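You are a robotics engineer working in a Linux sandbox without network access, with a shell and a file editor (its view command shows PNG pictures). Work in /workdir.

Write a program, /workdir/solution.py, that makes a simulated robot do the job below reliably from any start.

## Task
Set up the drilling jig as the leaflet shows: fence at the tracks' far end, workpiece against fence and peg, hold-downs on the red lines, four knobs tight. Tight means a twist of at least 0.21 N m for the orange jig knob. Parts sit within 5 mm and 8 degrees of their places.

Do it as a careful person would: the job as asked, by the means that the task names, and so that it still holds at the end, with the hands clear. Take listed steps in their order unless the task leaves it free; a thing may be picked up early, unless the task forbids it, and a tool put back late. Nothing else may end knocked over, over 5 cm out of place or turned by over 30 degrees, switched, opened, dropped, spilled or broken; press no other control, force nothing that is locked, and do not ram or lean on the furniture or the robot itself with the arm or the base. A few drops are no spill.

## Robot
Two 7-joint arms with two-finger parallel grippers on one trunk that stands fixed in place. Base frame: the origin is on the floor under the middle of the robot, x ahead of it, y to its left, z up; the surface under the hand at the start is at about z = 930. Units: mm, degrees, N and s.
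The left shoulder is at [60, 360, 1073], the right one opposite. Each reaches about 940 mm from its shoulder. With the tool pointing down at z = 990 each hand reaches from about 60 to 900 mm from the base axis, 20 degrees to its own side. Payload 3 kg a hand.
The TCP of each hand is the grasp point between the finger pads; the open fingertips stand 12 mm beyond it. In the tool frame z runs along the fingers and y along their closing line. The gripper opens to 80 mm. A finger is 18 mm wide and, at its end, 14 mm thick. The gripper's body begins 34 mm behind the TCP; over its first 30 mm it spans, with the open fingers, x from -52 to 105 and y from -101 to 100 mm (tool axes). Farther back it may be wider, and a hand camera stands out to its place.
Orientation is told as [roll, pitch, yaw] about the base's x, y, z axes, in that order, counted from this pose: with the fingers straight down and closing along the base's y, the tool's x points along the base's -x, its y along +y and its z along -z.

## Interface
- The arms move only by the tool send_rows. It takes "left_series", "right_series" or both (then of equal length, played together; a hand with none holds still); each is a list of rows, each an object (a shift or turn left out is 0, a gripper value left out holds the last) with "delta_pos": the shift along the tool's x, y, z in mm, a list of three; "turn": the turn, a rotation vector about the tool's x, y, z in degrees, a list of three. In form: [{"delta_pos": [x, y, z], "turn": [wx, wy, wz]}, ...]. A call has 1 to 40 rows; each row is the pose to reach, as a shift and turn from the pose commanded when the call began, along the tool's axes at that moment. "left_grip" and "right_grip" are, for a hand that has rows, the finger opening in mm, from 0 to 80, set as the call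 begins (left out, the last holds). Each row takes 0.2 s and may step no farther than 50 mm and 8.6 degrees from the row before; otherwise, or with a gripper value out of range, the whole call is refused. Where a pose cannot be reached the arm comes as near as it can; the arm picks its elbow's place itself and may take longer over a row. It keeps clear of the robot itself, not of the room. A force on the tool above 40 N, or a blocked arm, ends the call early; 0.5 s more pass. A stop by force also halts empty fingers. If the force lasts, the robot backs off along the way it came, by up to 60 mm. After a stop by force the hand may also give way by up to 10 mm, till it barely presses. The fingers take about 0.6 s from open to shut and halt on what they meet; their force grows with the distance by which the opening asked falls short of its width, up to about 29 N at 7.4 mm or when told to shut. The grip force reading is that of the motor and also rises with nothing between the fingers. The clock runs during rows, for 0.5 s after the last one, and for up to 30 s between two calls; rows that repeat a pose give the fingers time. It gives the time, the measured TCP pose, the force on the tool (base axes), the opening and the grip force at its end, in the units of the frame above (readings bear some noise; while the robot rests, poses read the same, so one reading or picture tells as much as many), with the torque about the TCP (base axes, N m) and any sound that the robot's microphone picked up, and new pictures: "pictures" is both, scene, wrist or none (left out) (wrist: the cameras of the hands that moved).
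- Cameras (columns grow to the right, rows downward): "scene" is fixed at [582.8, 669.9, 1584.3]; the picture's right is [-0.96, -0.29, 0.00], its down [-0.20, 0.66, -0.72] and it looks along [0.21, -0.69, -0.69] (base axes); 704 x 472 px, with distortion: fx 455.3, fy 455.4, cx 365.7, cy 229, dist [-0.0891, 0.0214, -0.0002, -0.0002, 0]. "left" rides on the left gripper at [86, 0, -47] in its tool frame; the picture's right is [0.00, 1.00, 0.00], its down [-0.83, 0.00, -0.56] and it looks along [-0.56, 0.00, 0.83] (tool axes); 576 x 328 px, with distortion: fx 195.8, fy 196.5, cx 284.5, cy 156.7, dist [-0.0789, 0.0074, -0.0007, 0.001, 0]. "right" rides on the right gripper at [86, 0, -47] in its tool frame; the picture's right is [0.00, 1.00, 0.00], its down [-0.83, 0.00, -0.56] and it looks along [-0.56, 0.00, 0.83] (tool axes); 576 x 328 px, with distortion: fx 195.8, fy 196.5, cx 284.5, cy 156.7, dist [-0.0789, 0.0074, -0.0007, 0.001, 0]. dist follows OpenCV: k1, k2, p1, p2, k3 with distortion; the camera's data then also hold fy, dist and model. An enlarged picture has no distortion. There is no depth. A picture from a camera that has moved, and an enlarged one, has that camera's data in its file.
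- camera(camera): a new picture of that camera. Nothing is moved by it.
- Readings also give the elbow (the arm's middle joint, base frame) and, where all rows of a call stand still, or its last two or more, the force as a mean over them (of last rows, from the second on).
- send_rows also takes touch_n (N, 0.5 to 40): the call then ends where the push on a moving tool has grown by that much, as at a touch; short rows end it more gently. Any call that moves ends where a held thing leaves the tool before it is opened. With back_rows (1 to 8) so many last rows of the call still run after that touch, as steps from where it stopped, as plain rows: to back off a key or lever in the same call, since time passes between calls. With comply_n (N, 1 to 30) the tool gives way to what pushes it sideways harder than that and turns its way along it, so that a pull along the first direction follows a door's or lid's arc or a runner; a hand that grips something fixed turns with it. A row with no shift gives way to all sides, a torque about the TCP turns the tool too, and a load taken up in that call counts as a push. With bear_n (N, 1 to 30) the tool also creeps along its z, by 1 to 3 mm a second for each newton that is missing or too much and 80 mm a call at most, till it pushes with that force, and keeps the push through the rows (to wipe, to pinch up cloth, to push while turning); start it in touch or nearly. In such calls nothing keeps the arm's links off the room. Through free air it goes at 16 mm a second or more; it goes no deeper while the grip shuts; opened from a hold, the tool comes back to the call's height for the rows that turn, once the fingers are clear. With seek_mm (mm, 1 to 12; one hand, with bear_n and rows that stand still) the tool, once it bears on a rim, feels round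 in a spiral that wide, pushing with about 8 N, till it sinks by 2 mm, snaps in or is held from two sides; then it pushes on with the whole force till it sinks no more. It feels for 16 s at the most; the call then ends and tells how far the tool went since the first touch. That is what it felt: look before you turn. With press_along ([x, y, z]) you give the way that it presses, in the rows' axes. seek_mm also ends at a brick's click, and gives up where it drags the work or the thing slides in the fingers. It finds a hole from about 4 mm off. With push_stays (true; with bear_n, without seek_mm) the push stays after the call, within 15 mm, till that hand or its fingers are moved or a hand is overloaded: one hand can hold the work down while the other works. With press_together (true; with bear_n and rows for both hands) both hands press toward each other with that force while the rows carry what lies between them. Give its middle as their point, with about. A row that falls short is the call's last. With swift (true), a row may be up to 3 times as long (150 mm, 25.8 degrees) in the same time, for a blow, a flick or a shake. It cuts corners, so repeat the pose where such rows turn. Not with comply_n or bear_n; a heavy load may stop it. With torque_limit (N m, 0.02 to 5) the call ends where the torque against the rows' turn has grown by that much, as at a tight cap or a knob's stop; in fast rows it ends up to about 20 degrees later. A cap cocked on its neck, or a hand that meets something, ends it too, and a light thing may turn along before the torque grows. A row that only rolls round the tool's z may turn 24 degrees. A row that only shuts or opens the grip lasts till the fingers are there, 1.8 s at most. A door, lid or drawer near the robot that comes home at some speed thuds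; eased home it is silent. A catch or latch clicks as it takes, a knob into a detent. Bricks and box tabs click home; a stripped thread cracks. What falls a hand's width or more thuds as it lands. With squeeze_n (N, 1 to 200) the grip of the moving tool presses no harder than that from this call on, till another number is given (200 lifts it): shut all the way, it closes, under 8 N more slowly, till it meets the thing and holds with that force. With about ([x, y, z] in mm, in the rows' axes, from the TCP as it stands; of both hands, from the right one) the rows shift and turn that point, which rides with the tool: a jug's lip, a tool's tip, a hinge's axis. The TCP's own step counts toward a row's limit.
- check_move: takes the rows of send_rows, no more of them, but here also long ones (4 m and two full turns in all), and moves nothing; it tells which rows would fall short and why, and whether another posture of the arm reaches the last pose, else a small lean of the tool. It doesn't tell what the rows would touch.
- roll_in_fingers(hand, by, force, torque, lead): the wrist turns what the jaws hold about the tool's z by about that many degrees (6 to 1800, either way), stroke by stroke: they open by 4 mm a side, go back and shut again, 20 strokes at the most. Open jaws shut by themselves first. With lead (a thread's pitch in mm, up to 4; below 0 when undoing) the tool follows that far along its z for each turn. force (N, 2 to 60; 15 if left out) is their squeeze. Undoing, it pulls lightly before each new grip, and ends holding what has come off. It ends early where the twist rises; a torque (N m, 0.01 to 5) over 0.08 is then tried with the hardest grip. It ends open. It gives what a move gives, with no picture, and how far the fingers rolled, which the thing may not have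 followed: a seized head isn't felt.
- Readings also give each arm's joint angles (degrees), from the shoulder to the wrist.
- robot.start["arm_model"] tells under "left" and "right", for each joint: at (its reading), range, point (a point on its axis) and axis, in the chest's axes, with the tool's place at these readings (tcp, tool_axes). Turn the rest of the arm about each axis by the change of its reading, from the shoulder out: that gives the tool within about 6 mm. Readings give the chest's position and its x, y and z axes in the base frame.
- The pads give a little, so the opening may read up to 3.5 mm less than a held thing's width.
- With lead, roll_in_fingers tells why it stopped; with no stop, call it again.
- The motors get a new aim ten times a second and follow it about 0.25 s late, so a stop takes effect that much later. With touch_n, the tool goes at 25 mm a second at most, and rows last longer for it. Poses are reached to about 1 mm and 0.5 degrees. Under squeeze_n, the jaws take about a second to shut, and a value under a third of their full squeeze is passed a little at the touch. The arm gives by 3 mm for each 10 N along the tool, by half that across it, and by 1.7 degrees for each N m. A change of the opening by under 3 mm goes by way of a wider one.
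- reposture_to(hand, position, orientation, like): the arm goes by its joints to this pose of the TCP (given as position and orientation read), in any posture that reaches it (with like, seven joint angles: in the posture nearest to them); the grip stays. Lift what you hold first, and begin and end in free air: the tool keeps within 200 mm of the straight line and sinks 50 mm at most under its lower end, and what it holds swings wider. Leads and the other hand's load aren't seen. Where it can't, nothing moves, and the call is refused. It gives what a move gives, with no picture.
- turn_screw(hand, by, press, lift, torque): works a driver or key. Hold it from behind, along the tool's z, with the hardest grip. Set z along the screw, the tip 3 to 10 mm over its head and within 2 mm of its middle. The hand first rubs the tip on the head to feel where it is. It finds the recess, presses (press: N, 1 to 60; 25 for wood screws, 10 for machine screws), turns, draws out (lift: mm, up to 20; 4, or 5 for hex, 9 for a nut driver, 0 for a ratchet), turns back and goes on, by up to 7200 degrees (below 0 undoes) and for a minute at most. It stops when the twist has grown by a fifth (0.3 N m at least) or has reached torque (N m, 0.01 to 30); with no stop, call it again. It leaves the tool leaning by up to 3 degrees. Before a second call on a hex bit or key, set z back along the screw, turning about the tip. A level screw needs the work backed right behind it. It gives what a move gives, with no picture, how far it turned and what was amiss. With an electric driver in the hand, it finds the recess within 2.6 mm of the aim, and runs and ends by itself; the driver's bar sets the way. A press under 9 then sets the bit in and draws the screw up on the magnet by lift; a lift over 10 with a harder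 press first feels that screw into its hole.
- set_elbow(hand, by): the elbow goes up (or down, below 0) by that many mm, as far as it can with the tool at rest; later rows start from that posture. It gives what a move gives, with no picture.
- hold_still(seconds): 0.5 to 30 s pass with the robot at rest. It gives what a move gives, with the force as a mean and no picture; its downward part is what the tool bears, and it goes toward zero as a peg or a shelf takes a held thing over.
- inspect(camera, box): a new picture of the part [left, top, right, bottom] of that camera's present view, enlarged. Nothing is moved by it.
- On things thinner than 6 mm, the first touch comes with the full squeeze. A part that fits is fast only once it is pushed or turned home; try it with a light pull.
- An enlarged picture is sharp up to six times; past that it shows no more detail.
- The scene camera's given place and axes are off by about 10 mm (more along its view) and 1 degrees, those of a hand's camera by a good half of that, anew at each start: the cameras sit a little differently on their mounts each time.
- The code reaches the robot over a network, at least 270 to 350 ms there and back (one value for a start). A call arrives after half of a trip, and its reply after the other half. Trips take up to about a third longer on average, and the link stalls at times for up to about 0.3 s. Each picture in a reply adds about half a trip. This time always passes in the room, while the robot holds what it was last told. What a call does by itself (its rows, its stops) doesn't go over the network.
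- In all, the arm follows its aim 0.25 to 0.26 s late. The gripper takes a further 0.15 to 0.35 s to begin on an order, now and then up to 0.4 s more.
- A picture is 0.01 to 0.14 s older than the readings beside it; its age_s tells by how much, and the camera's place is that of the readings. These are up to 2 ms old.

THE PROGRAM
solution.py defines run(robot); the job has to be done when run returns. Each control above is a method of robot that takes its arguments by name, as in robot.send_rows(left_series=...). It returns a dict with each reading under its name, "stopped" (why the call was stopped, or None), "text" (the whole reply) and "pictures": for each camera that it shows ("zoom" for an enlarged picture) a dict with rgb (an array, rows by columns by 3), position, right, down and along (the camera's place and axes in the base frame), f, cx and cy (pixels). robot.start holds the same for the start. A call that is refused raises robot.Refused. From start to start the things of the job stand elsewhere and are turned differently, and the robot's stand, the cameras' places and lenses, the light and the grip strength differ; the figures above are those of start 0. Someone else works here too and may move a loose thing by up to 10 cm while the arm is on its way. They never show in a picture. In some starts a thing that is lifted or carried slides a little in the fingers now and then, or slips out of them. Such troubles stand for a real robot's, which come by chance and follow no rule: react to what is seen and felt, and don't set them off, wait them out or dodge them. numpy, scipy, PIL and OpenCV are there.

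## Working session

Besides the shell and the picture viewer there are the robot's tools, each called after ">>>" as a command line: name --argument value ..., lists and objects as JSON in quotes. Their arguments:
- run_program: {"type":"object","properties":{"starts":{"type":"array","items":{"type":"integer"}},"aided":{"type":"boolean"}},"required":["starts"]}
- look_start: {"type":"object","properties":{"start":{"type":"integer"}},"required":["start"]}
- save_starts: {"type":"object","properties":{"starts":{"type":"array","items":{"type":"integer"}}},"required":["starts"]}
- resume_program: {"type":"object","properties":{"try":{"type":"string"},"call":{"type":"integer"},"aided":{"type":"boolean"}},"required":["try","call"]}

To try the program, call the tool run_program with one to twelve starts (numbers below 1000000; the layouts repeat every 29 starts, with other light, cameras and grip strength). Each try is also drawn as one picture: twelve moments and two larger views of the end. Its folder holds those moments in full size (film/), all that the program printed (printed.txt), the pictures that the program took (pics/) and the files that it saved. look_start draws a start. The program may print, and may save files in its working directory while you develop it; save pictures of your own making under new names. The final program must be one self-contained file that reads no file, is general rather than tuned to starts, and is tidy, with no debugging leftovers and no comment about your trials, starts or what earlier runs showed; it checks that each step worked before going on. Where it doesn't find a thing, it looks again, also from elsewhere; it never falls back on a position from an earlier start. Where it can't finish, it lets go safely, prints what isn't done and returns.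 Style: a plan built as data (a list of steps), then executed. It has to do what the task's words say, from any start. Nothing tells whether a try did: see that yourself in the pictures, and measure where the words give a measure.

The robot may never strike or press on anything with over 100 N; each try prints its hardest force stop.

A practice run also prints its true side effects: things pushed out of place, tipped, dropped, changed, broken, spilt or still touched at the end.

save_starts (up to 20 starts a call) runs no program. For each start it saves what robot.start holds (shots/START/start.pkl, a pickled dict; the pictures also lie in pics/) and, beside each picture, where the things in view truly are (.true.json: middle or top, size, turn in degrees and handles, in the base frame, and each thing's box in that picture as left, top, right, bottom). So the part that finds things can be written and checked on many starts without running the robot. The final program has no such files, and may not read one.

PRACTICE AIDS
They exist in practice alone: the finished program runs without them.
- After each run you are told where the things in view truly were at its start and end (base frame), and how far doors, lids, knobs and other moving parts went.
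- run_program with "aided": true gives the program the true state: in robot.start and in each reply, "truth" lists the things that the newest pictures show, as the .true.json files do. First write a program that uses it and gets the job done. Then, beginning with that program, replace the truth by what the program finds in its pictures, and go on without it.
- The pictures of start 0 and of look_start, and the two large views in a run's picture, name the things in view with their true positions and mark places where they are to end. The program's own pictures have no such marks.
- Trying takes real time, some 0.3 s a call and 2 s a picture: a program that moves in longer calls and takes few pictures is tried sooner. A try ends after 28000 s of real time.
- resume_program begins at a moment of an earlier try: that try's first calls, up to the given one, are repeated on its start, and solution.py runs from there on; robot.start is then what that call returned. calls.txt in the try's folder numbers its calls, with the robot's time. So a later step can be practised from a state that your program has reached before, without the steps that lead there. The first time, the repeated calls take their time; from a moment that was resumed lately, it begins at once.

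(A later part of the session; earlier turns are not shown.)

View /workdir/runs/030_start198/film.png

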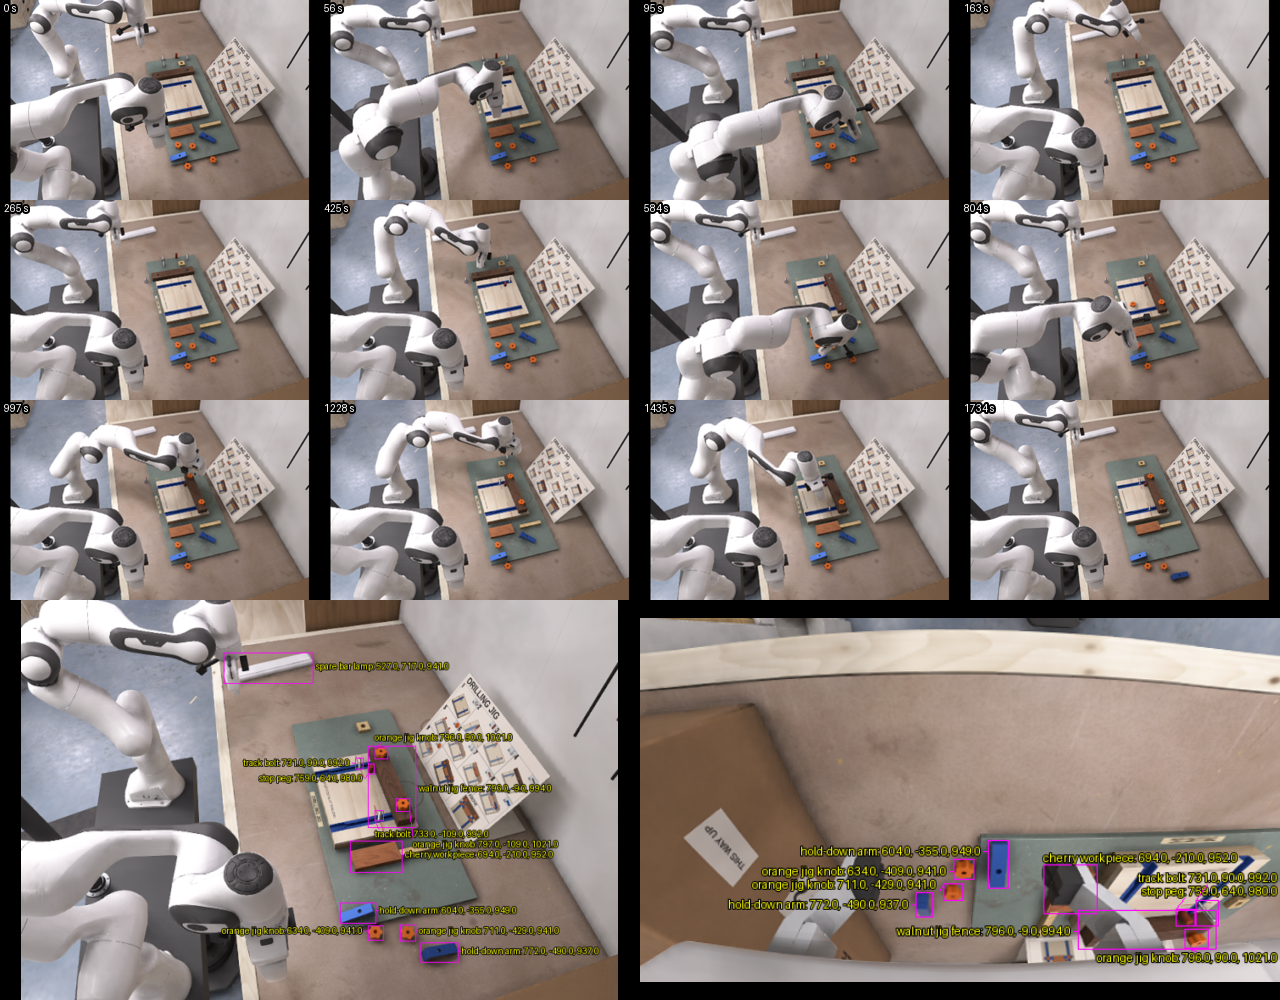

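```bash
cd /workdir; cat src/i_jobs.py
```

```text
# ---------------------------------------------------------------- the jobs

class Job:
    """How one kind of part goes into the jig: where to, how it is seated, and what finishes it."""
    rise = 0    # how high over its seat the part comes in
    touch = 4   # the push at which lowering stops

    def __init__(self, cell, step):
        self.cell, self.step = cell, step

    @property
    def thing(self):
        return self.cell.fitted[self.step.name]

    @property
    def target(self):
        return self.cell.table @ shift(self.step.place) @ turn(self.step.yaw * Z)

    @property
    def way(self):
        """The direction of the tracks."""
        return self.cell.table[:3, 0]

    @property
    def error(self):
        """How far the part's foot is from its place, in the table's axes."""
        return place_of(inverse(self.cell.table) @ self.thing.pose) - self.step.place

    def do(self):
        if self.step.name not in self.cell.fitted and self.cell.missing(self.step.kind):
            self.look_in_place()
        if self.step.name not in self.cell.fitted:
            for thing in self.cell.loose(*set(KINDS) - {self.step.kind}):
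                if self.cell.on_table(thing):
                    set_aside(self.cell, thing, place_of(self.target))
            self.aim()
            self.bring_in(*self.choose())
        self.finish()

    def look_in_place(self):
        """A part that can't be found may be in its place already."""
        self.cell.things.append(Thing(self.step.kind, self.target, [], 0))
        self.adopt(self.cell.things[-1])
        with contextlib.suppress(Trouble):
            self.check()

    def aim(self):
        """Measure what the part goes onto."""
        for name in self.step.over:
            self.cell.measure(self.cell.fitted[name])
        if not self.step.over:
            self.cell.refit_table(self.cell.view_of(place_of(self.goals()[0]) * (1, 1, 0) + self.cell.table[2, 3] * Z, 200))

    def choose(self):
        """The loose part to bring in and the first move for it: one that is in the way, else the easiest."""
        def rank(thing):
            direct = moves(self.cell, thing, self.seats, 0)
            return not self.cell.on_table(thing, 85), direct[0].cost if direct else np.inf

        for _ in range(4):
            for thing in sorted(self.cell.loose(self.step.kind), key=rank):
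                for move in moves(self.cell, thing, self.seats, 3)[:1]:
                    return thing, move
            if not any(self.free(thing) for thing in self.cell.loose(self.step.kind)):
                break
        raise Trouble(f'there is no {self.step.kind} that can be taken')

    def free(self, thing):
        """Make room round a thing, or else at its goal; False if there is nothing to be done."""
        cell, place = self.cell, place_of(self.goals()[0])
        if np.isfinite(self.seats(cell.ground(thing))[1]).any():
            if not cell.relocate(thing) or moves(cell, thing, self.seats, 3) or make_room(cell, thing):
                return True
            place = thing.middle
        spans = {other: np.linalg.norm(other.middle - place) for other in cell.loose(*KINDS) if other is not thing}
        return any(set_aside(cell, other, place) for other in sorted(spans, key=spans.get) if spans[other] < 140)

    def bring_in(self, thing, move):
        """Take a part and seat it in the jig, with new grips on the way where needed."""
        cell = self.cell
        for _ in range(6):
            move = take(cell, thing, self.seats, 3, move)
            if not comes_up(move.hand):
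                release(cell, move.hand)
                if (abs(difference(self.cell.table @ shift(self.step.place), thing.pose)[:2]) > (30, 6)).any():
                    raise Trouble(f'the {thing.kind} does not come up')
                return self.adopt(thing)
            if move.final:
                return self.put_in(thing, move)
            set_down(cell, move.hand, move.goal)
            cell.used_stages.append(move.goal)
            move = next(iter(moves(cell, thing, self.seats, 3)), move)
        raise Trouble(f'the {thing.kind} does not come to lie as needed')

    def put_in(self, thing, move):
        """Seat the load and let go. If it slips out right there, it may have fallen into place."""
        hand = move.hand
        try:
            self.seat(hand, move.goal)
        except Trouble:
            if hand.gap > 3 or np.linalg.norm(place_of(hand.at @ hand.held) - place_of(move.goal)) > self.rise + 30:
                raise
        release(self.cell, hand)
        self.adopt(thing)

    def adopt(self, thing):
        """Count a thing as in the jig, where it stands upright and at its place's height."""
        x, y, z = place_of(thing.pose)
        thing.pose = shift(x, y, self.seat_height(z)) @ turn(heading(thing.pose[:, 0]) * Z)
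        self.cell.fitted[self.step.name] = thing

    def seat_height(self, felt):
        return self.target[2, 3]

    def check(self):
        if not self.cell.measure(self.thing):
            self.cell.forget(self.thing)
            raise Trouble('it is not where it was put')

    def over_bolts(self):
        """The target, moved to where its bolts really stand."""
        tips = np.array([place_of(self.cell.fitted[name].pose) for name in self.step.over])
        yaw = (heading(tips[-1] - tips[0]) - heading(self.target[:, 1]) + 90) % 180 - 90 if len(tips) > 1 else 0
        return shift((tips.mean(0) - place_of(self.target)) * (1, 1, 0)) @ self.target @ turn(yaw * Z)

    def goals(self):
        return [self.over_bolts() @ turn(yaw * Z) for yaw in (0, 180)]

    def efforts(self, ground, poses):
        grips = handling(self.step.kind)
        return np.where(grips.final, grips.efforts(self.cell.hands.values(), ground, poses, self.rise), np.inf)

    def seats(self, ground):
        return self.goals(), self.efforts(ground, self.goals())

    def seat(self, hand, goal):
        """Slip the part over its bolts, and take them along the tracks if they stand off their places."""
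        slip_over(self.cell, hand, goal, self.rise, self.touch)
        ahead = (place_of(self.target) - place_of(hand.at @ hand.held)) @ self.way
        if self.step.over and abs(ahead) > 1.5:
            hand.slide(shift(ahead * self.way) @ hand.aim, .5, touch_n=4)

    def finish(self):
        self.check()
        askew = (heading(self.thing.pose[:, 0]) - heading(self.target[:, 0]) + 90) % 180 - 90
        if np.linalg.norm(self.error[:2]) > 3.5 or (abs(askew) > 5 and self.step.over):
            self.cell.fitted.pop(self.step.name)
            raise Trouble('it sits off its place')


class PegJob(Job):
    rise, touch = PEG_DEPTH + 3, 6

    def goals(self):
        ends = np.eye(4), turn(180 * X, about=KINDS['peg'].shape.middle)
        return [self.target @ turn(yaw * Z) @ end for yaw in range(0, 360, 30) for end in ends]


class BoltJob(Job):
    """The head is fed into the track's open end, let go, and pushed along."""
    rise = 10
    OUTSIDE, INSIDE = TRACK_ENTRY - BOLT_HEAD - 5, -90

    def goals(self):
        entry = self.cell.table @ shift(self.OUTSIDE, self.step.place[1], TRACK_FLOOR + 2.5)
        return [entry @ turn(yaw * Z) for yaw in (0, 180)]

    def seats(self, ground):
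        goals = self.goals()
        inside = [shift((self.INSIDE - self.OUTSIDE) * self.way - 2.5 * Z) @ goal for goal in goals]
        blocked = ground.above(apply(goals[0], KINDS['bolt'].shape.corners), 2).min() < 1
        return goals, np.maximum(self.efforts(ground, goals), self.efforts(ground, inside)) + (np.inf if blocked else 0)

    def seat(self, hand, goal):
        for nudge in (0, 0, 1.2, -1.2, 2.4, -2.4):
            line_up(self.cell, hand, shift(nudge * np.cross(Z, self.way)) @ goal)
            outside = hand.aim
            hand.slide(shift((self.INSIDE - self.OUTSIDE) * self.way) @ outside, 1.5, touch_n=6)
            if (place_of(hand.at) - place_of(outside)) @ self.way > 2 * BOLT_HEAD + 3:
                lower(hand, 2.5, 2)
                return
            hand.slide(outside, 3)
        raise Trouble('the bolt does not enter the track')

    def check(self):
        """Measure the bolt; if it isn't where it should be, look along the whole track."""
        if self.cell.measure(self.thing):
            return
        for x in range(-90, int(self.step.place[0]) + 30, 60):
            self.thing.pose = self.cell.table @ shift(x, *self.step.place[1:])
            if self.cell.measure(self.thing, 33):
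                return
        self.cell.forget(self.thing)
        raise Trouble('it is not in the track')

    def finish(self):
        for allowed in (1.5, 1.5, 2.2, 2.6, 3):
            self.check()
            ahead = -self.error[0]
            if abs(ahead) < allowed:
                return
            way = np.sign(ahead) * self.way
            point = place_of(self.thing.pose) - 3.9 * way - TRACK_FLOOR * Z
            push(self.cell, self.thing, point, way, abs(ahead), self.step.place[0] == FAR_END, (0, 180))
        raise Trouble('the bolt does not slide to its place')


class FenceJob(Job):
    rise, touch = BOLT_LENGTH + TRACK_FLOOR + 4, 2.5


class WorkJob(Job):
    """Set down with room for the fingers, then pushed against the fence and the peg."""
    rise = 4
    HALF = np.array([28, 65])

    def goals(self):
        return [self.target @ shift(-34, -3, 0) @ turn(yaw * Z) for yaw in (0, 180)]

    def finish(self):
        way, aside = self.target[:3, :2].T
        felt = set()    # the stops that it was felt to meet, where a wider gap in the picture is let pass
        for _ in range(7):
            self.check()
            corners = apply(inverse(self.target) @ self.thing.pose, self.thing.shape.corners)
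            fence = apply(inverse(self.target), place_of(self.cell.fitted[self.step.against].pose)[None])[0, 0] - 25
            (x, y, _), low = corners.mean(0), corners.min(0)
            to_peg = -self.HALF[1] - low[1]
            if to_peg < -2.5 + ('peg' not in felt):
                felt.clear()
                self.push([(x, y + self.HALF[1])], -aside, 3 - to_peg, False)
            elif fence - 2 * self.HALF[0] - low[0] > (3 if 'fence' in felt else 1):
                felt |= {'fence'} if self.push([(x - self.HALF[0], y)], way, fence - self.HALF[0] - x) else set()
            elif to_peg > (2 if 'peg' in felt else .6):
                felt = {'peg'} if self.push([(x + ahead, low[1]) for ahead in (6, 9, 3, 12, 0)], aside, to_peg) else set()
            else:
                return
        raise Trouble('the workpiece does not lie against fence and peg')

    def push(self, points, way, travel, to_stop=True):
        """Push at the first of the points where the fingers have room."""
        points = apply(self.target, np.array([(*point, 0) for point in points]))
        point = next((point for point in points if pusher(self.cell, self.thing, point, way, travel)), points[0])
        return push(self.cell, self.thing, point, way, travel, to_stop)


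class HoldDownJob(Job):
    rise = BOLT_LENGTH + TRACK_FLOOR - 20 + 4

    def goals(self):
        return [self.over_bolts()]


class KnobJob(Job):
    """Started on its bolt by the hand that brings it, then turned down stroke by stroke."""
    rise = 10
    THREAD = BOLT_LENGTH + TRACK_FLOOR - CLAMP_HEIGHT   # how far the bolt stands out
    TIGHT = .45                                         # N m while turning; about half of that stays
    STROKES = {240: 0, 180: 1, 120: 3, 60: 9}           # degrees, and what the slower turning costs
    is_down = False

    def goals(self):
        return [self.over_bolts() @ turn(-yaw * Z) for yaw in range(0, 360, 15)]

    def turning(self, efforts, stroke):
        """The efforts of turning clockwise by stroke degrees from each goal."""
        return np.max([np.roll(efforts, -k, 0) for k in range(stroke // 15 + 1)], 0)

    def seats(self, ground):
        return self.goals(), self.turning(self.efforts(ground, self.goals()), 90)

    def seat_height(self, felt):
        return self.target[2, 3] + np.clip(felt - self.target[2, 3], 0, self.THREAD)

    def seat(self, hand, goal):
        """Set the knob on the bolt's tip, turn it, and pull to feel that the thread has taken."""
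        self.is_down = False
        for nudge in NUDGES:
            line_up(self.cell, hand, shift(self.rise * Z) @ goal, nudge)
            lower(hand, 4, 2.5)
            wind(hand, place_of(hand.at @ hand.held), 90, 8, PITCH)
            low = hand.aim
            if not comes_up(hand, 3.5):
                hand.slide(low, 2)
                return
        raise Trouble('the knob does not take on the thread')

    def best_stroke(self):
        """The hand, its pose on the knob, the stroke's length, and how far into the stroke that pose lies."""
        cell, grips, hands = self.cell, handling('knob'), list(self.cell.hands.values())
        seated = shift((self.target[2, 3] - self.thing.pose[2, 3]) * Z) @ self.thing.pose
        efforts = grips.efforts(hands, cell.ground(self.thing), [seated @ turn(-yaw * Z) for yaw in range(0, 360, 15)], 12, PLAY)
        efforts += np.where(grips.final, grips.costs, np.inf)
        options = list(itertools.product(self.STROKES, range(0, 60, 15)))
        costs = np.array([self.turning(efforts, stroke)[-into // 15] + self.STROKES[stroke] for stroke, into in options])
        costs += [cell.wariness(hand, self.thing.pose @ grips.tools) for hand in hands]
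        if not np.isfinite(costs.min()):
            raise Trouble('there is no room to turn the knob')
        option, hand, grip = np.unravel_index(costs.argmin(), costs.shape)
        return hands[hand], self.thing.pose @ grips.tools[grip], *options[option]

    def finish(self):
        """Turn the knob down; if it has wandered along the track meanwhile, ease it and bring it back; then tighten it."""
        for allowed in (2, 2, 2.5, 3, 4):
            self.check()
            ahead = -self.error[0]
            hand, tool, stroke, into = self.best_stroke()
            self.cell.last_grip = hand, tool
            self.cell.go(hand, hand.within_reach(shift(HOVER * Z) @ tool), Strokes.OPEN)
            strokes = Strokes(hand, self.thing, self.target[2, 3], tool, stroke, into)
            try:
                if self.is_down and abs(ahead) < allowed:
                    return self.tighten(strokes)
                if self.is_down:
                    strokes.turn(-300)
                if abs(ahead) > 1:
                    strokes.draw(ahead * self.way)
                self.turn_down(strokes)
            finally:
                hand.set_fingers(Strokes.OPEN)
        raise Trouble('the knob does not stay in its place')

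    def turn_down(self, strokes):
        """Turn till the knob resists, which it must do at its seat and not before."""
        self.is_down = False
        if not strokes.turn(2700, torque_limit=.15):
            self.cell.forget(self.thing)
            raise Trouble('the knob is not on its thread')
        if self.error[2] > 3:
            raise Trouble('the knob is stiff before it is down')
        self.thing.pose = shift(-self.error[2] * Z) @ self.thing.pose
        self.is_down = True

    def tighten(self, strokes):
        """Turn on in small steps till the twist is high enough, or so high that the knob's lobes spread the fingers."""
        hand, twists, gaps = strokes.hand, [], []
        for _ in range(20):
            strokes.turn(6, 3)
            twists.append(hand.moment[2])
            gaps.append(hand.gap)
            if len(twists) > 2 and np.mean(twists[-3:]) > self.TIGHT * (.6 if hand.gap > min(gaps) + .7 else 1):
                return
        self.is_down = False
        raise Trouble('the knob does not get tight')


class ClearJob(Job):
    """What lies behind the table is fetched before the fence and its knobs would shut it in."""

    def do(self):
        cell = self.cell
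        row = [step.job(cell, step) for step in PLAN if step.place[0] == FAR_END]
        built = [(KINDS[job.step.kind].shape, job.target) for job in row]
        for thing in cell.loose('bolt', 'knob', 'hold'):
            if not np.isfinite(taking_cost(cell, thing, Ground(cell.base, [(TABLE, cell.table), *built]))):
                set_aside(cell, thing, place_of(self.target))


class TableJob(Job):
    """Where the fence's place is out of reach, the table is drawn nearer by its peg, and put back later."""
    GIVE = 7    # how far the arm and the peg give before the table slides

    def is_needed(self):
        if any(self.step.place):
            fence = FenceJob(self.cell, next(step for step in PLAN if step.kind == 'fence'))
            self.cell.table_drawn |= not np.isfinite(fence.seats(self.cell.ground())[1]).any()
        return self.cell.table_drawn

    def do(self):
        cell, peg = self.cell, self.cell.fitted[self.step.against]
        wanted = apply(cell.board[1], np.array([(*PEG_HOLE, 0)]) + self.step.place)[0]
        for _ in range(4 * self.is_needed()):
            cell.measure(peg)
            peg.pose = shift(place_of(peg.pose)) @ turn(heading(self.way) * Z)
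            offset = (wanted - place_of(peg.pose)) * (1, 1, 0)
            if np.linalg.norm(offset) < self.GIVE:
                return
            goal = shift(offset) @ peg.pose
            strains = np.array([[hand.strain(goal @ handling('peg').tools) for hand in cell.hands.values()]])
            move = first_possible(cell, moves(cell, peg, lambda ground: ([goal], strains), 0))
            hand = move.hand
            pick(cell, peg, move)
            hand.load = None
            try:
                hand.slide(shift(offset + self.GIVE * unit(offset)) @ hand.aim, 3, touch_n=34)
            finally:
                hand.set_fingers(move.width + PLAY)
                cell.move_table(shift((place_of(hand.at) - place_of(hand.source)) * (1, 1, 0)) @ cell.table)
            cell.find_table()
```

```bash
cd /workdir; cat src/g_plan.py src/j_run.py src/d_room.py
```

```text
# ---------------------------------------------------------------- choosing grips

PLAY, LEAST_PLAY = 12, 7    # how much wider than a part the fingers open
HOVER = 30                  # how high over a grip the hand waits
REGRIP = 12                 # what it costs to set a part down for a new grip
# Where on the pad a part is pinched (tool x, z), and what that costs.
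MIDDLE, END, CORNERS = [(0, 3, 0)], [(0, 7, 1.5)], [(5, 8.5, 4), (-5, 8.5, 4)]


def pinches(points, closings, width, spots, cost=0., final=True):
    """Rows of tool pose, width, cost and fitness for the jig, for every pitch about each closing line."""
    rows = []
    for point, closing in itertools.product(points, closings):
        across = X if closing[2] else np.cross(closing, Z)
        frame = shift(point)
        frame[:3, :3] = np.c_[across, closing, np.cross(across, closing)]
        rows += [(frame @ turn(pitch * Y) @ shift(-x, 0, -z), width, cost + extra, final)
                 for pitch in range(0, 360, 10) for x, z, extra in spots]
    return rows


def spokes(step, first=0):
    return [turn(angle * Z)[:3, 0] for angle in range(first, 360, step)]


def turns(*vectors):
    return [turn(vector) for vector in vectors]


class Handling:
    """How a kind of part can be held, and how it can rest between two grips."""

    def __init__(self, kind, rests, rows, steepest=1):
        self.shape, self.rests = KINDS[kind].shape, rests
        rows = [row for row in rows if row[0][2, 2] <= steepest and self.clears(*row[:2])]
        self.tools, self.widths, self.costs, self.final = map(np.array, zip(*rows))

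    def clears(self, tool, width):
        """Whether nothing but the pads would touch the part."""
        return (gripper_shape(width + 2).depth(apply(inverse(tool), self.shape.edges[:, 0])).max() < -.7
                and self.shape.depth(apply(tool, BODY)).max() < -4)

    def efforts(self, hands, ground, poses, rise=HOVER, play=LEAST_PLAY):
        """The cost of each grip with each hand, for the part at each pose and rise mm over it."""
        tools = np.array(poses)[:, None] @ self.tools
        return np.stack([np.maximum(hand.costs(ground, tools, self.widths + play), hand.strain(shift(rise * Z) @ tools))
                         for hand in hands], 1)

    def stages(self, table, ground):
        """Free places to rest a part on: the table's front, and its very edge, where the hand can lean farther."""
        poses, costs, spots = [], [], ((35, 0, 0), (4, 40, 3), (4, -40, 3))
        for rest, yaw, (inset, y, cost) in itertools.product(self.rests, range(0, 360, 30), spots):
            pose = turn(yaw * Z) @ rest
            low, high = (bound(apply(pose, self.shape.corners), 0) for bound in (np.min, np.max))
            pose = table @ shift(TRACK_ENTRY + inset - low[0], y - (low[1] + high[1]) / 2, -low[2]) @ pose
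            if ground.above(apply(pose, self.shape.edges[:, 0]), 6).min() > -1:
                poses.append(pose)
                costs.append(cost)
        return poses, np.array(costs)

    def lay_bys(self, board, ground, near, clear_of):
        """Poses in which the part rests in the clear beside the table, near one point and well away from another."""
        reach = np.linalg.norm(self.shape.corners - self.shape.middle, axis=1).max()
        spots = apply(board, grid(range(-150, 70, 15), [y for y in range(-480, 481, 15) if abs(y) > 220], [0]))
        spots = spots[np.linalg.norm(spots - clear_of, axis=1) > 160]
        spots[:, 2] -= ground.above(spots)
        near_by = grid(span(reach + 20, 5), span(reach + 20, 5), [0])
        heights, ranges = ground.above(spots[:, None] + near_by), np.linalg.norm(near_by, axis=1)
        clear = (heights[:, ranges < reach].max(1) < 1) & (heights[:, ranges < reach + 20].min(1) > -1)
        spots = sorted(spots[clear], key=lambda spot: np.linalg.norm(spot - near))
        poses = [turn(yaw * Z) @ rest @ shift(-self.shape.middle) for rest in self.rests for yaw in range(0, 360, 30)]
        return [shift(spot - apply(pose, self.shape.corners)[:, 2].min() * Z) @ pose for spot in spots[:12:4] for pose in poses]


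@functools.cache
def handling(kind):
    if kind == 'peg':
        return Handling(kind, turns(0 * Z, 90 * Y), pinches([9 * Z, 36 * Z], spokes(30), 16, MIDDLE + END + CORNERS))
    if kind == 'bolt':
        return Handling(kind, turns(0 * Z, 98 * X, 101 * Y),
                        pinches([36 * Z], spokes(30), 7.8, MIDDLE) + pinches([29 * Z], spokes(30), 7.8, MIDDLE + END, .5)
                        + pinches([23 * Z], spokes(30), 7.8, END + CORNERS, 1), steepest=.2)
    if kind == 'knob':
        return Handling(kind, turns(0 * Z, 180 * X) + [turn(90 * Y) @ turn(lobe * Z) for lobe in range(0, 360, 60)],
                        pinches([15.5 * Z], spokes(60), 30.8, MIDDLE + END)
                        + pinches([12.5 * Z], spokes(60), 30.8, END + CORNERS, 1, False)
                        + pinches([12.5 * Z], spokes(60, 30), 34.7, MIDDLE + END + CORNERS, 2, False)
                        + pinches([11 * Z], (Z, -Z), 21.9, MIDDLE + END, 3, False))
    if kind == 'hold':
        return Handling(kind, turns(16 * Y, -90 * Y, 90 * X, -90 * X, 180 * X),
                        [row for x in (-24, -10, 4, 18, 32)
                         for row in pinches([(x, 0, 25.8)], (Y, -Y), 24, MIDDLE + END, abs(x) / 20)]
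                        + pinches(grid((-24, 4, 32), [0], [28]), (Y, -Y), 24, END, 4)
                        + pinches(grid((-26, -4, 14, 32), [0], [23]), (Y, -Y), 24, END + CORNERS, 2, False)
                        + pinches([(-26, 0, 12)], (Y, -Y), 24, MIDDLE + END, 2, False)
                        + pinches(grid((0, 14, 28), [0], [25.8]), (Z, -Z), 11.9, MIDDLE + END + CORNERS, 1, False))
    width, height, reach = dict(fence=(50, 22, 60), work=(56, 13, 40))[kind]
    return Handling(kind, turns(0 * Z), [row for y in span(reach, 10) for row in
                                    pinches([(0, y, height)], (X, -X), width, MIDDLE + END, (y / 25) ** 2)], steepest=-.7)


@dataclass
class Move:
    """One hand takes a thing with one grip and brings it to a goal, in the jig or on the way there."""
    cost: float
    hand: Hand
    grip: np.ndarray
    width: float
    start: np.ndarray
    goal: np.ndarray
    final: bool


def squared_up(thing):
    """The pose that a thing takes as the fingers close: a hold-down that leans sideways rights itself."""
    roll = (np.degrees(np.arctan2(*thing.pose[2, 1:3])) + 45) % 90 - 45
    if thing.kind != 'hold' or abs(roll) < 8 or abs(thing.pose[2, 0]) > .7:
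        return thing.pose
    return thing.pose @ turn(-roll * X, about=(0, 0, 25.8))


def taking_cost(cell, thing, ground, offset=0 * Z):
    """The cost of the easiest grip on a thing, were it shifted by offset."""
    grips = handling(thing.kind)
    return (grips.efforts(cell.hands.values(), ground, [shift(offset) @ squared_up(thing)]) + grips.costs).min()


def moves(cell, thing, seats, regrips):
    """First moves toward one of the seats, the cheapest whole way first.

    seats gives, for the ground, the poses that would do and their efforts.
    What has to right itself in the fingers may stay askew there, so it is set down first.
    """
    grips, hands, ground = handling(thing.kind), list(cell.hands.values()), cell.ground(thing)
    start = squared_up(thing)
    taking = grips.efforts(hands, ground, [start])[0] + grips.costs + [cell.wariness(hand, start @ grips.tools) for hand in hands]
    goals, ahead = seats(ground)
    count, askew = len(goals), start is not thing.pose
    stages, extra = grips.stages(cell.table, ground) if regrips and (askew or (taking + ahead).min() > REGRIP + 2) else ([], [])
    if stages:
        resting, extra = grips.efforts(hands, ground, stages), extra + [cell.repetition(stage) for stage in stages]
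        for _ in range(regrips):
            onward = (resting + grips.costs + ahead.min(0)).min((1, 2)) + REGRIP + extra
            ahead = np.r_[ahead[:count], resting + onward[:, None, None]]
        ahead[:count] += 5 * REGRIP * askew
    totals, options = taking + ahead.min(0), []
    for hand, grip in zip(*np.unravel_index(np.argsort(totals, axis=None)[:30], totals.shape)):
        goal = ahead[:, hand, grip].argmin()
        options.append(Move(totals[hand, grip], hands[hand], grips.tools[grip], grips.widths[grip], start,
                            [*goals, *stages][goal], goal < count))
    return [move for move in options if np.isfinite(move.cost)]


def first_possible(cell, options):
    """The first of the moves that the robot itself finds plain going, else the cheapest."""
    if not options:
        raise Trouble('no hand gets at it')
    for move in options[:12]:
        cell.park(cell.hands[-move.hand.side])
        if move.hand.can_visit(move.start @ move.grip, move.goal @ move.grip):
            return move
    return options[0]


# ---------------------------------------------------------------- the plan

@dataclass
class Step:
    name: str
    job: type
    kind: str
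    place: tuple        # the part's foot in the table's frame
    yaw: float = 0
    over: tuple = ()    # the bolts that it goes over
    against: str = ''


PLAN = [
    Step('parts behind the table', ClearJob, 'table', (0, 0, 0)),
    Step('stop peg', PegJob, 'peg', (*PEG_HOLE, -PEG_DEPTH)),
    Step('left fence bolt', BoltJob, 'bolt', (FAR_END, TRACK_Y, TRACK_FLOOR)),
    Step('right fence bolt', BoltJob, 'bolt', (FAR_END, -TRACK_Y, TRACK_FLOOR)),
    Step('table within reach', TableJob, 'table', (-50, 0, 0), against='stop peg'),
    Step('parts still behind the table', ClearJob, 'table', (0, 0, 0)),
    Step('fence', FenceJob, 'fence', (FAR_END, 0, 0), over=('left fence bolt', 'right fence bolt')),
    Step('right fence knob', KnobJob, 'knob', (FAR_END, -TRACK_Y, CLAMP_HEIGHT), over=('right fence bolt',)),
    Step('left fence knob', KnobJob, 'knob', (FAR_END, TRACK_Y, CLAMP_HEIGHT), over=('left fence bolt',)),
    Step('table back in its place', TableJob, 'table', (0, 0, 0), against='stop peg'),
    Step('left clamp bolt', BoltJob, 'bolt', (RED_LINE, TRACK_Y, TRACK_FLOOR)),
    Step('right clamp bolt', BoltJob, 'bolt', (RED_LINE, -TRACK_Y, TRACK_FLOOR)),
    Step('workpiece', WorkJob, 'work', (32.5, .3, 0), against='fence'),
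    Step('left hold-down', HoldDownJob, 'hold', (RED_LINE, TRACK_Y, 0), -90, over=('left clamp bolt',)),
    Step('right hold-down', HoldDownJob, 'hold', (RED_LINE, -TRACK_Y, 0), 90, over=('right clamp bolt',)),
    Step('right clamp knob', KnobJob, 'knob', (RED_LINE, -TRACK_Y, CLAMP_HEIGHT), over=('right clamp bolt',)),
    Step('left clamp knob', KnobJob, 'knob', (RED_LINE, TRACK_Y, CLAMP_HEIGHT), over=('left clamp bolt',))]
ATTEMPTS = 10


def empty_hands(cell):
    for hand in cell.hands.values():
        if hand.load and hand.gap > 3:
            try:
                put_back(cell, hand)
            except Trouble as trouble:
                print(f'putting back: {trouble}')
        if hand.load:
            hand.load.pose = shift((place_of(hand.source) + place_of(hand.at)) / 2)
            cell.forget(hand.load)
            hand.load = None


def park(cell):
    for hand in cell.hands.values():
        hand.travel(cell.ground(), hand.rest)


def recover(cell, thorough):
    """Empty the hands and look for what has gone missing; if that didn't help, start the arms and the table afresh."""
    empty_hands(cell)
    if thorough:
        park(cell)
        for hand in cell.hands.values():
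            hand.swing(cell.ground(), hand.rest)
        cell.find_table()
    cell.survey([kind for kind in KINDS if cell.wanted(kind)], cell.last_lost)


def persist(cell, name, action):
    """Do something till it works."""
    cell.failed_grips, cell.used_stages = [], []
    for attempt in range(ATTEMPTS):
        cell.last_grip = None
        try:
            if attempt and cell.calibrated:
                recover(cell, attempt % 2 == 0)
            return action()
        except (Trouble, cell.refusal) as trouble:
            print(f'{name}: {trouble}')
            if cell.last_grip:
                cell.failed_grips.append(cell.last_grip)
    raise Trouble(f'{name} failed {ATTEMPTS} times')


def run(robot):
    cell, undone = Cell(robot), list(PLAN)
    try:
        persist(cell, 'calibration', cell.calibrate_cameras)
        persist(cell, 'survey', cell.survey)
        while undone:
            persist(cell, undone[0].name, undone[0].job(cell, undone[0]).do)
            undone.pop(0)
    except Trouble as trouble:
        print(f'giving up: {trouble}')
    for tidy in (empty_hands, park):
        try:
            tidy(cell)
        except (Trouble, robot.Refused) as trouble:
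            print(f'at the end: {trouble}')
    print('not done: ' + ', '.join(step.name for step in undone) if undone else 'the jig is set up')


# ---------------------------------------------------------------- room for the hand

def skin(block, step):
    """Points on the faces of a box."""
    low, high = block.min(0), block.max(0)
    points = grid(*(np.linspace(a, b, int(np.ceil((b - a) / step)) + 1) for a, b in zip(low, high)))
    return points[((points == low) | (points == high)).any(1)]


FINGERS = np.concatenate([skin(block, 8) for block in gripper_shape(0).blocks[1:]])
FINGER_SIDES = np.repeat([1, -1], len(FINGERS) // 2)
BODY = np.concatenate([skin(np.array(box, float), step) for box, step in (
    ([(-28, -101, -94), (28, 101, -34)], 15), ([(-52, -17, -82), (-30, 17, -46)], 17),
    ([(30, -16, -71), (97, 16, -39)], 17), ([(97, -16, -75), (111, 16, -56)], 17),
    ([(-45, -45, -207), (45, 45, -100)], 30))])


def finger_points(tools, gaps):
    return apply(tools, FINGERS) + (np.multiply.outer(gaps, FINGER_SIDES) / 2)[..., None] * tools[..., None, :3, 1]


def board_shape():
    """The parts board with its two holders, in the table's frame."""
    shape = Shape().block(rectangle(-150, 210, -375, 375), BENCH, BOARD)
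    shape.block(rectangle(70, 110, 275, 315), BOARD, BOARD + 14)
    return shape.block(rectangle(50, 170, -218, -201), BOARD, BOARD + 21)


def bounds(table):
    """Where the hand must not go: the leaflet behind the board and the bench's ends."""
    ends = Shape().block(rectangle(-300, 400, 625, 900), BENCH, 250).block(rectangle(-300, 400, -900, -625), BENCH, 250)
    leaflet = Shape().block(rectangle(0, 200, -380, 400), 0, 330)
    return [(ends, table), (leaflet, table @ shift(238, 0, BENCH) @ turn(20 * Y))]


def on_bench(point):
    return -380 < point[0] < 232 and abs(point[1]) < 615


class Ground:
    """The height of everything on the bench, in cells of 1 mm of the base frame."""
    CORNER, SIZE = np.array([300, -760]), np.array([880, 1520])

    def __init__(self, base, pieces):
        self.heights = {0: np.broadcast_to(base, self.SIZE).astype(np.float32, order='C')}
        for shape, pose in pieces:
            for block, planes in zip(shape.blocks, shape.planes):
                self.add(self.cells(apply(pose, block)), planes[:, :3] @ pose[:3, :3].T, planes[:, 3], place_of(pose))

    def cells(self, points):
        return np.clip(np.rint(points[..., :2] - self.CORNER).astype(int), 0, self.SIZE - 1)

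    def add(self, cells, normals, limits, origin):
        (x0, y0), (x1, y1) = cells.min(0), cells.max(0) + 1
        x, y = np.ogrid[x0:x1, y0:y1]
        top, bottom = np.inf, -np.inf
        for nx, ny, nz, limit in np.unique(np.c_[normals, limits + normals @ origin], axis=0):
            z = (limit - nx * (x + self.CORNER[0]) - ny * (y + self.CORNER[1])) / (nz if abs(nz) > 1e-6 else 1e-6)
            top, bottom = (np.minimum(top, z), bottom) if nz >= -1e-6 else (top, np.maximum(bottom, z))
        patch = self.heights[0][x0:x1, y0:y1]
        np.maximum(patch, top, out=patch, where=top >= bottom)

    def grown(self, reach):
        """The highest ground within reach mm of each cell; for a negative reach the lowest."""
        if reach not in self.heights:
            kernel = cv2.getStructuringElement(cv2.MORPH_RECT if reach % 2 == 0 else cv2.MORPH_CROSS, (3, 3))
            spread = cv2.dilate if reach > 0 else cv2.erode
            self.heights[reach] = spread(self.grown(reach - np.sign(reach)), kernel)
        return self.heights[reach]

    def above(self, points, reach=0):
        """How high points are over the ground within reach mm of them."""
        cells = self.cells(points)
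        return points[..., 2] - self.grown(reach)[cells[..., 0], cells[..., 1]]

    def levels(self, centre, radius):
        """The heights of the larger flat surfaces round a place."""
        near = centre + grid(span(radius, 3), span(radius, 3), [0])
        heights, counts = np.unique((near[:, 2] - self.above(near)).round(1), return_counts=True)
        return heights[counts >= min(.08 * len(near), counts.max())][:3]

    def gap(self, shape, pose):
        """How far a shape floats over the ground or, below 0, is sunk into it."""
        points = apply(pose, shape.edges[:, 0])
        return max(self.above(points, 3).min(), 0) + min(self.above(points, -3).min(), 0)

    def hit(self, eye, ray, height):
        """Where a ray from the eye first comes within that height of the ground."""
        points = eye + np.outer(np.arange(30, 700, 2), unit(ray))
        low = self.above(points, -2) < height
        return points[low.argmax()] if low.any() else None

    def crowding(self, tools, gaps):
        """What open-fingered tool poses cost for lack of room; infinite where the hand would touch."""
        costs = np.full(len(tools), np.inf)
        rough = np.flatnonzero(self.above(apply(tools, np.r_[FINGERS[::12], BODY[::12]])).min(-1) > 0)
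        for rows in np.array_split(rough, len(rough) // 400 + 1):
            fingers, body = finger_points(tools[rows], gaps[rows]), apply(tools[rows], BODY)
            fits, roomy = ((self.above(fingers, side).min(-1) > low) & (self.above(body, side + 3).min(-1) > low + 3)
                           for side, low in ((2, 1), (7, 2.2)))
            costs[rows] = np.where(roomy, 0, np.where(fits, 4, np.inf))
        return costs
```

```bash
cd /workdir; cat dev/t31.py; cat dev/rp.py; cat dev/hooks.py; cat dev/build.py; ls runs | tail -40; nproc
```

```text
"""coverage: a dropped part in each resting pose, at random places; can it be planned home?"""
import rp,sys,time,collections
from rp import *
Hand.can_follow=lambda *a:True
o=[]
def fake_push(cell, thing, point, way, travel, to_stop=False, twists=(0,90,180,270),force=8):
    o.append(f'push{travel:.0f}')
    if thing.kind in('fence','work') and abs(thing.pose[2,2])<.5:
        z=apply(thing.pose,thing.shape.corners)[:,2].min(); m=thing.middle
        thing.pose=shift(m[0],m[1],z)@turn((heading(thing.pose[:,1])-90)*Z)
    thing.pose=shift(travel*way)@thing.pose; return True
rp.push=fake_push
def fake_take(cell,thing,seats,regrips,guess):
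    o.append(f'aside:{thing.kind}'); guess.hand.load=thing; return guess
rp.take=fake_take; rp.comes_up=lambda *a:True
def fake_down(cell,hand,goal): hand.load.pose=goal; hand.load=None
rp.set_down=fake_down
Cell.relocate=lambda *a,**k:True; Cell.measure=lambda *a,**k:True
REST=dict(peg=dict(up=0*Z,lie=90*Y),bolt=dict(up=0*Z,x98=98*X,y101=101*Y,tip=180*X),knob=dict(up=0*Z,flip=180*X,side=90*Y,y56=56*Y),
  hold=dict(norm=16*Y,back=180*X,side=90*X,side2=-90*X,heel=-90*Y),fence=dict(flat=0*Z,edge=90*Y),work=dict(flat=0*Z,edge=90*Y))
STEPS=dict(peg=[1],bolt=[2,3,10,11],knob=[7,8,15,16],hold=[13,14],fence=[6],work=[12])
rng=np.random.default_rng(int(sys.argv[1])); N=int(sys.argv[2]); runs=[d.split('/')[-1] for d in sorted(glob.glob('/workdir/runs/02[45]_*')) if os.path.exists(d+'/state17.pkl')]
for spec in sys.argv[3:]:
    kind,_,only=spec.partition(':')
    for name,rest in REST[kind].items():
        if only and name not in only.split(',') or (name=='tip' and not only): continue
        res=[]; t0=time.time()
        for i in range(N):
            run=rng.choice(runs); k=int(rng.choice(STEPS[kind])); R_=Run.__new__(Run); R_.quiet=True; R_.n=0; R_.truth=[]; rp.R=R_
            cell,_=restore(R_,f'/workdir/runs/{run}/state{k}.pkl'); step=PLAN[k]; job=step.job(cell,step)
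            ls=cell.loose(kind); thing=ls[0]
            for t in ls[1:]: cell.things.remove(t)
            g=cell.ground(thing)
            while True:
                xy=np.array([rng.uniform(-200,135),rng.uniform(-300,300),0]); p=turn(rng.uniform(0,360)*Z)@turn(np.array(rest,float))@shift(-thing.shape.middle)
                p=shift(apply(cell.table,xy[None])[0])@p; pts=apply(p,thing.shape.edges[:,0]); h=pts[:,2]-g.above(pts)
                if np.ptp(h)<1 and h.max()<979: break
            thing.pose=shift((h.max()-apply(p,thing.shape.corners)[:,2].min())*Z)@p; o.clear(); p0=thing.pose
            try:
                thing,m=job.choose()
                for n in range(6):
                    o.append(f'{m.cost:.0f}'); thing.pose=m.goal
                    if m.final: break
                    m=moves(cell,thing,job.seats,3)[0]
                ok=m.final
            except (Trouble,IndexError) as e: ok=False
            res.append(ok)
            if not ok: print('   FAIL',run,k,'at',xy[:2].round(),'z',round(h.max()),'table',place_of(cell.table)[:2].round(),'yaw',round(heading(p0[:,0])),o,flush=True)
        print(kind,name,sum(res),'/',N,round(time.time()-t0),'s',flush=True)
"""Offline access to a recorded run."""
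import sys,glob,pickle,os,numpy as np
from PIL import Image
src=''.join(open(f).read() for f in sorted(glob.glob('/workdir/src/[a-z]_*.py')))+open('/workdir/dev/hooks.py').read()
open('/workdir/dev/_all.py','w').write(src)
exec(compile(src,'/workdir/dev/_all.py','exec'))
class Run:
    class Refused(Exception): pass
    def __init__(s,name):
        s.dir=f'/workdir/runs/{name}'; f=open(s.dir+'/replies.pkl','rb'); s.calls=[]
        while True:
            try: s.calls.append(pickle.load(f))
            except EOFError: break
        s.start=s.calls[0][2]; s.n0=s.start.get('n0',0); z=sorted(glob.glob(s.dir+'/pics/*_zoom.png'),key=lambda f:int(os.path.basename(f).split('_')[0]))
        ins=[i for i,c in enumerate(s.calls) if c[0]=='inspect' and not isinstance(c[2],str)]
        s.files=dict(zip(ins,z)) if not s.n0 else dict(zip(ins[::-1],z[::-1])); s.n=s.n0; s.clock=0; s.truth=[]; s.quiet=False
    def reply(s,n):
        i=n-s.n0; name,k,r=s.calls[i]
        if i in s.files: r=dict(r,pictures=dict(zoom=dict(r['pictures']['zoom'],rgb=np.array(Image.open(s.files[i]).convert('RGB')))))
        return name,k,r
    def rgb(s,n): return s.reply(n)[2]['pictures']['zoom']['rgb']
    def truth_at(s,n):
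        for i in range(n-s.n0,-1,-1):
            r=s.calls[i][2]
            if isinstance(r,dict) and 'truth' in r: return r['truth']['things'] if isinstance(r['truth'],dict) else r['truth']
        return []
    def view(s,n,cell):
        name,k,r=s.reply(n); h=[h for h in cell.hands.values() if h.name==k['camera']][0]
        for i in range(n-s.n0,-1,-1):
            if isinstance(s.calls[i][2],dict) and h.name+'_position' in s.calls[i][2]: h.read(s.calls[i][2]); break
        v=View(r['pictures']['zoom'],h); v.n=n; v.rgb=r['pictures']['zoom']['rgb']; v.box=k['box']; s.truth=s.truth_at(n); return v
    def say(s,*a):
        if not s.quiet: print(f'[{s.n}]',*a)
    def __getattr__(s,name):
        if name.startswith('__'): raise AttributeError(name)
        def call(**k):
            s.n+=1; nm,kk,r=s.reply(s.n); assert nm==name,(s.n,nm,name)
            if isinstance(r,str): raise s.Refused(r)
            s.truth=s.truth_at(s.n); return r
        return call
def use(name,state=None):
    global R
    R=Run(name)
    if state is None: return R
    cell,R.n=restore(R,f'{R.dir}/{state}.pkl'); return R,cell
def draw(v,items,k=1,others=(),text=''):
    im=cv2.resize((v.light-12).astype(np.uint8),None,fx=k,fy=k,interpolation=cv2.INTER_CUBIC)
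    for sh,p in items:
        o=v.outline(sh,p,others)
        for u,w,t in zip(o.pixels,o.weight,o.tones): cv2.circle(im,tuple((((u+.5)*k-.5)*16).round().astype(int).tolist()),16,(0,255,0) if t else (255,255,0),-1,cv2.LINE_AA,4)
    cv2.putText(im,text,(4,16),0,.55,(255,0,255),2)
    return im
def mont(ims,cols,out='/workdir/pics/a.png',k=1):
    ims=[cv2.resize(i,None,fx=k,fy=k,interpolation=cv2.INTER_AREA) if k!=1 else i for i in ims]
    w=max(i.shape[1] for i in ims); h=max(i.shape[0] for i in ims); M=np.zeros((h*((len(ims)+cols-1)//cols),w*cols,3),np.uint8)
    for j,i in enumerate(ims): M[j//cols*h:j//cols*h+i.shape[0],j%cols*w:j%cols*w+i.shape[1]]=i if i.ndim==3 else i[...,None]
    Image.fromarray(M).save(out)
if __name__=='__main__':
    r=Run(sys.argv[1]); ims=[]
    for n in sys.argv[3:]:
        im=r.rgb(int(n)).copy(); cv2.putText(im,n,(4,16),0,.6,(255,0,255),2); ims.append(im)
    mont(ims,int(sys.argv[2]),k=1 if int(sys.argv[2])<3 else .8)


# ---- DEV HOOKS
import pickle, time, traceback, copy, os
np.set_printoptions(precision=2, suppress=True, linewidth=200)
NM={'stop peg':'peg','walnut jig fence':'fence','cherry workpiece':'work','hold-down arm':'hold','track bolt':'bolt','orange jig knob':'knob','drill table':'table'}
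LIMIT = 2400
class Rec:
    """Records the calls."""
    def __init__(s, robot, n=0):
        s.robot, s.start, s.Refused, s.n, s.clock, s.truth = robot, robot.start, robot.Refused, n, 0, []
        s.f = open('replies.pkl', 'wb'); pickle.dump(('start', {}, robot.start), s.f); s.log = open('log.txt', 'w'); s.t0=time.time()
    def say(s, *a):
        print(f'[{s.n} {s.clock:.0f}s]', *a, file=s.log, flush=True)
    def __getattr__(s, name):
        if name.startswith('__'): raise AttributeError(name)
        def call(**k):
            if s.clock > LIMIT: raise RuntimeError('dev time limit')
            try: r = getattr(s.robot, name)(**k)
            except s.Refused as e:
                s.say('REFUSED', name, e); pickle.dump((name, k, str(e)), s.f); s.n += 1; raise
            s.n += 1; s.clock = r.get('clock', s.clock); s.last = r
            if 'truth' in r: s.truth = r['truth']['things'] if isinstance(r['truth'], dict) else r['truth']
            q = dict(r); q['pictures'] = {c: {**p, 'rgb': None} for c, p in r.get('pictures', {}).items()}
            pickle.dump((name, k, q), s.f); s.f.flush()
            if name == 'send_rows':
                h = 'left' if 'left_series' in k else 'right'
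                o = {a: b for a, b in k.items() if 'series' not in a}
                s.say(' ', h[0], len(k[h + '_series']), o or '', r[h + '_position'], r[h + '_orientation'], 'F', r[h + '_force'], 'M', r[h + '_moment'], 'g', r[h + '_finger_gap'], 'q', [round(v) for v in r[h+'_joint angles']], (r['stopped'] or '').replace('the force on the tool changed by as much as was asked','TOUCH').split('; the commanded')[0][:170], r.get('sound', ''))
            elif name in ('set_elbow', 'reposture_to'): s.say('  ', name, k['hand'], r[k['hand']+'_position'], r[k['hand']+'_elbow'], [round(v) for v in r[k['hand']+'_joint angles']], r['stopped'])
            elif name == 'check_move' and 'fall short' in r['text']: s.say('  check', r['text'][:200])
            return r
        return call
R = None
def err(kind, pose):
    c = apply(pose, KINDS[kind].shape.middle[None])[0] if kind != 'table' else place_of(pose) - 18 * Z
    t = [t for t in R.truth if NM.get(t['name']) == kind]
    out = f'{c.round(1)} yaw {heading(pose[:,0]):.1f} tilt {np.degrees(np.arccos(np.clip(pose[2,2],-1,1))):.1f}'
    if t:
        t = min(t, key=lambda t: np.linalg.norm(c - t['centre'])); out += f" ERR {(c - t['centre']).round(1)} true yaw {t['yaw']} tilt {t['tilt']}"
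    return out
def hook(owner, name, after):
    f = getattr(owner, name) if owner else globals()[name]
    def g(*a, **k):
        r = f(*a, **k); after(r, *a, **k); return r
    if owner: setattr(owner, name, g)
    else: globals()[name] = g
_vi = View.__init__
def _view_init(s, picture, hand):
    _vi(s, picture, hand); s.n = R.n if R else 0
View.__init__ = _view_init
def _vstate(s):
    d = dict(s.__dict__); d['maps'] = {}; d['light'] = (s.light - 12).astype(np.uint8); d['colour'] = None; return d
def _vset(s, d):
    s.__dict__.update(d); s.light = s.light.astype(np.float32) + 12; s.colour = np.log(s.light) @ OPPONENTS
def dump(cell, name):
    def vw(v): return dict(_vstate(v), hand=v.hand.side, gripper=None, gap=0)
    hands = {k: {a: b for a, b in h.__dict__.items() if a not in ('robot', 'load')} for k, h in cell.hands.items()}
    things = [(t.kind, t.pose, [vw(v) for v in t.views], t.score) for t in cell.things]
    fitted = {k: cell.things.index(t) for k, t in cell.fitted.items()}
    pickle.dump(dict(n=R.n, hands=hands, things=things, fitted=fitted, drawn=cell.table_drawn, table=cell.table, board=cell.board[1]), open(name, 'wb'))
def restore(robot, name):
    D = pickle.load(open(name, 'rb')); cell = Cell.__new__(Cell); cell.hands = {}
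    for k, d in D['hands'].items():
        h = cell.hands[k] = Hand.__new__(Hand); h.__dict__.update(d); h.robot = robot; h.load = None
    def vw(d):
        v = View.__new__(View); _vset(v, d); v.hand = cell.hands[d['hand']]; v.gripper = gripper_shape(80); return v
    cell.things = [Thing(k, p, [vw(v) for v in vs], s) for k, p, vs, s in D['things']]
    cell.fitted = {k: cell.things[i] for k, i in D['fitted'].items()}
    cell.last_lost = cell.last_grip = None; cell.failed_grips = []; cell.used_stages = []; cell.refusal = robot.Refused; cell.calibrated = True; cell.table_drawn = D.get('drawn', False); cell.table = D['board']; cell.anchor_board(); cell.table = cell.sighted = D["table"]
    return cell, D['n']
hook(None, 'locate', lambda r, kind, views, *a: R and R.say('locate', kind, [v.n for v in views], f'{r[1]:.2f}', r[0] is not None and err(kind, r[0])))
hook(Cell, 'find_table', lambda r, c: R.say('table', err('table', c.table)))
hook(Cell, 'feel_table', lambda r, c, h: R.say('felt', r))
hook(None, 'calibrate', lambda r, *a: R.say('calibrate', err('table', r[0]), np.array(r[1])))
hook(Cell, 'refit_table', lambda r, c, v: R.say('refit', v.n, err('table', c.table)))
hook(Cell, 'relocate', lambda r, c, t, *a, **k: R.say('relocate', r, t.kind, f'{t.score:.2f}', err(t.kind, t.pose)))
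hook(Cell, 'measure', lambda r, c, t, *a: R.say('measure', r, t.kind, t.views and t.views[0].n, f'{t.score:.2f}', err(t.kind, t.pose), 'rel', place_of(inverse(c.table) @ t.pose)))
_cl = Cell.check_load
def _check_load(c, h):
    before = h.held; R.say('load before', h.load.kind, err(h.load.kind, h.at @ before)); r = _cl(c, h)
    R.say('load', h.load.kind, 'slid', difference(before, h.held), err(h.load.kind, h.at @ h.held)); return r
Cell.check_load = _check_load
hook(Cell, 'confirm', lambda r, c, t, h: R.say('confirm', t.kind, err(t.kind, t.pose)))
_pick = pick
def pick(cell, thing, m):
    R.say('PICK', thing.kind, m.hand.name, f'cost {m.cost:.1f} lean {lean_of(m.start@m.grip):.0f}>{lean_of(m.goal@m.grip):.0f} final {m.final} tcp', place_of(m.grip)); _pick(cell, thing, m)
hook(None, 'lower', lambda r, *a: R.say('lower left', round(r, 2)))
hook(None, 'release', lambda r, *a: R.say('released'))
_push = push
def push(cell, thing, point, way, travel, *a, **k):
    R.say('PUSH', thing.kind, way, round(travel, 1)); return _push(cell, thing, point, way, travel, *a, **k)
hook(None, 'set_aside', lambda r, c, t, p: R.say('ASIDE', r, t.kind, t.middle))
hook(KnobJob, 'best_stroke', lambda r, j: R.say('STROKE', r[0].name, r[2:], 'lean', round(lean_of(r[1]))))
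_ti = Trouble.__init__
def _tinit(s, *a):
    _ti(s, *a); R and R.say('TROUBLE', *a)
Trouble.__init__ = _tinit
import sys,glob
s=''.join(open(f).read() for f in sorted(glob.glob('/workdir/src/[a-z]_*.py')))
if len(sys.argv)>1:
    s+=open('/workdir/dev/hooks.py').read()+'\n'+open(f'/workdir/dev/tails/{sys.argv[1]}.py').read()
    for kv in sys.argv[2:]: s+='\n'+kv+'\n'
compile(s,'solution.py','exec'); open('/workdir/solution.py','w').write(s); print(len(s.splitlines()),'lines')
027_start167
027_start168
027_start170
027_start171
028_start150
028_start172
028_start173
028_start174
028_start175
028_start176
028_start177
028_start178
028_start179
028_start180
028_start181
028_start182
029_start183
029_start184
029_start185
029_start186
029_start187
029_start188
029_start189
029_start190
029_start191
029_start192
029_start193
029_start194
030_start195
030_start196
030_start197
030_start198
030_start199
030_start200
030_start201
030_start202
030_start203
030_start204
030_start205
030_start206
2
```

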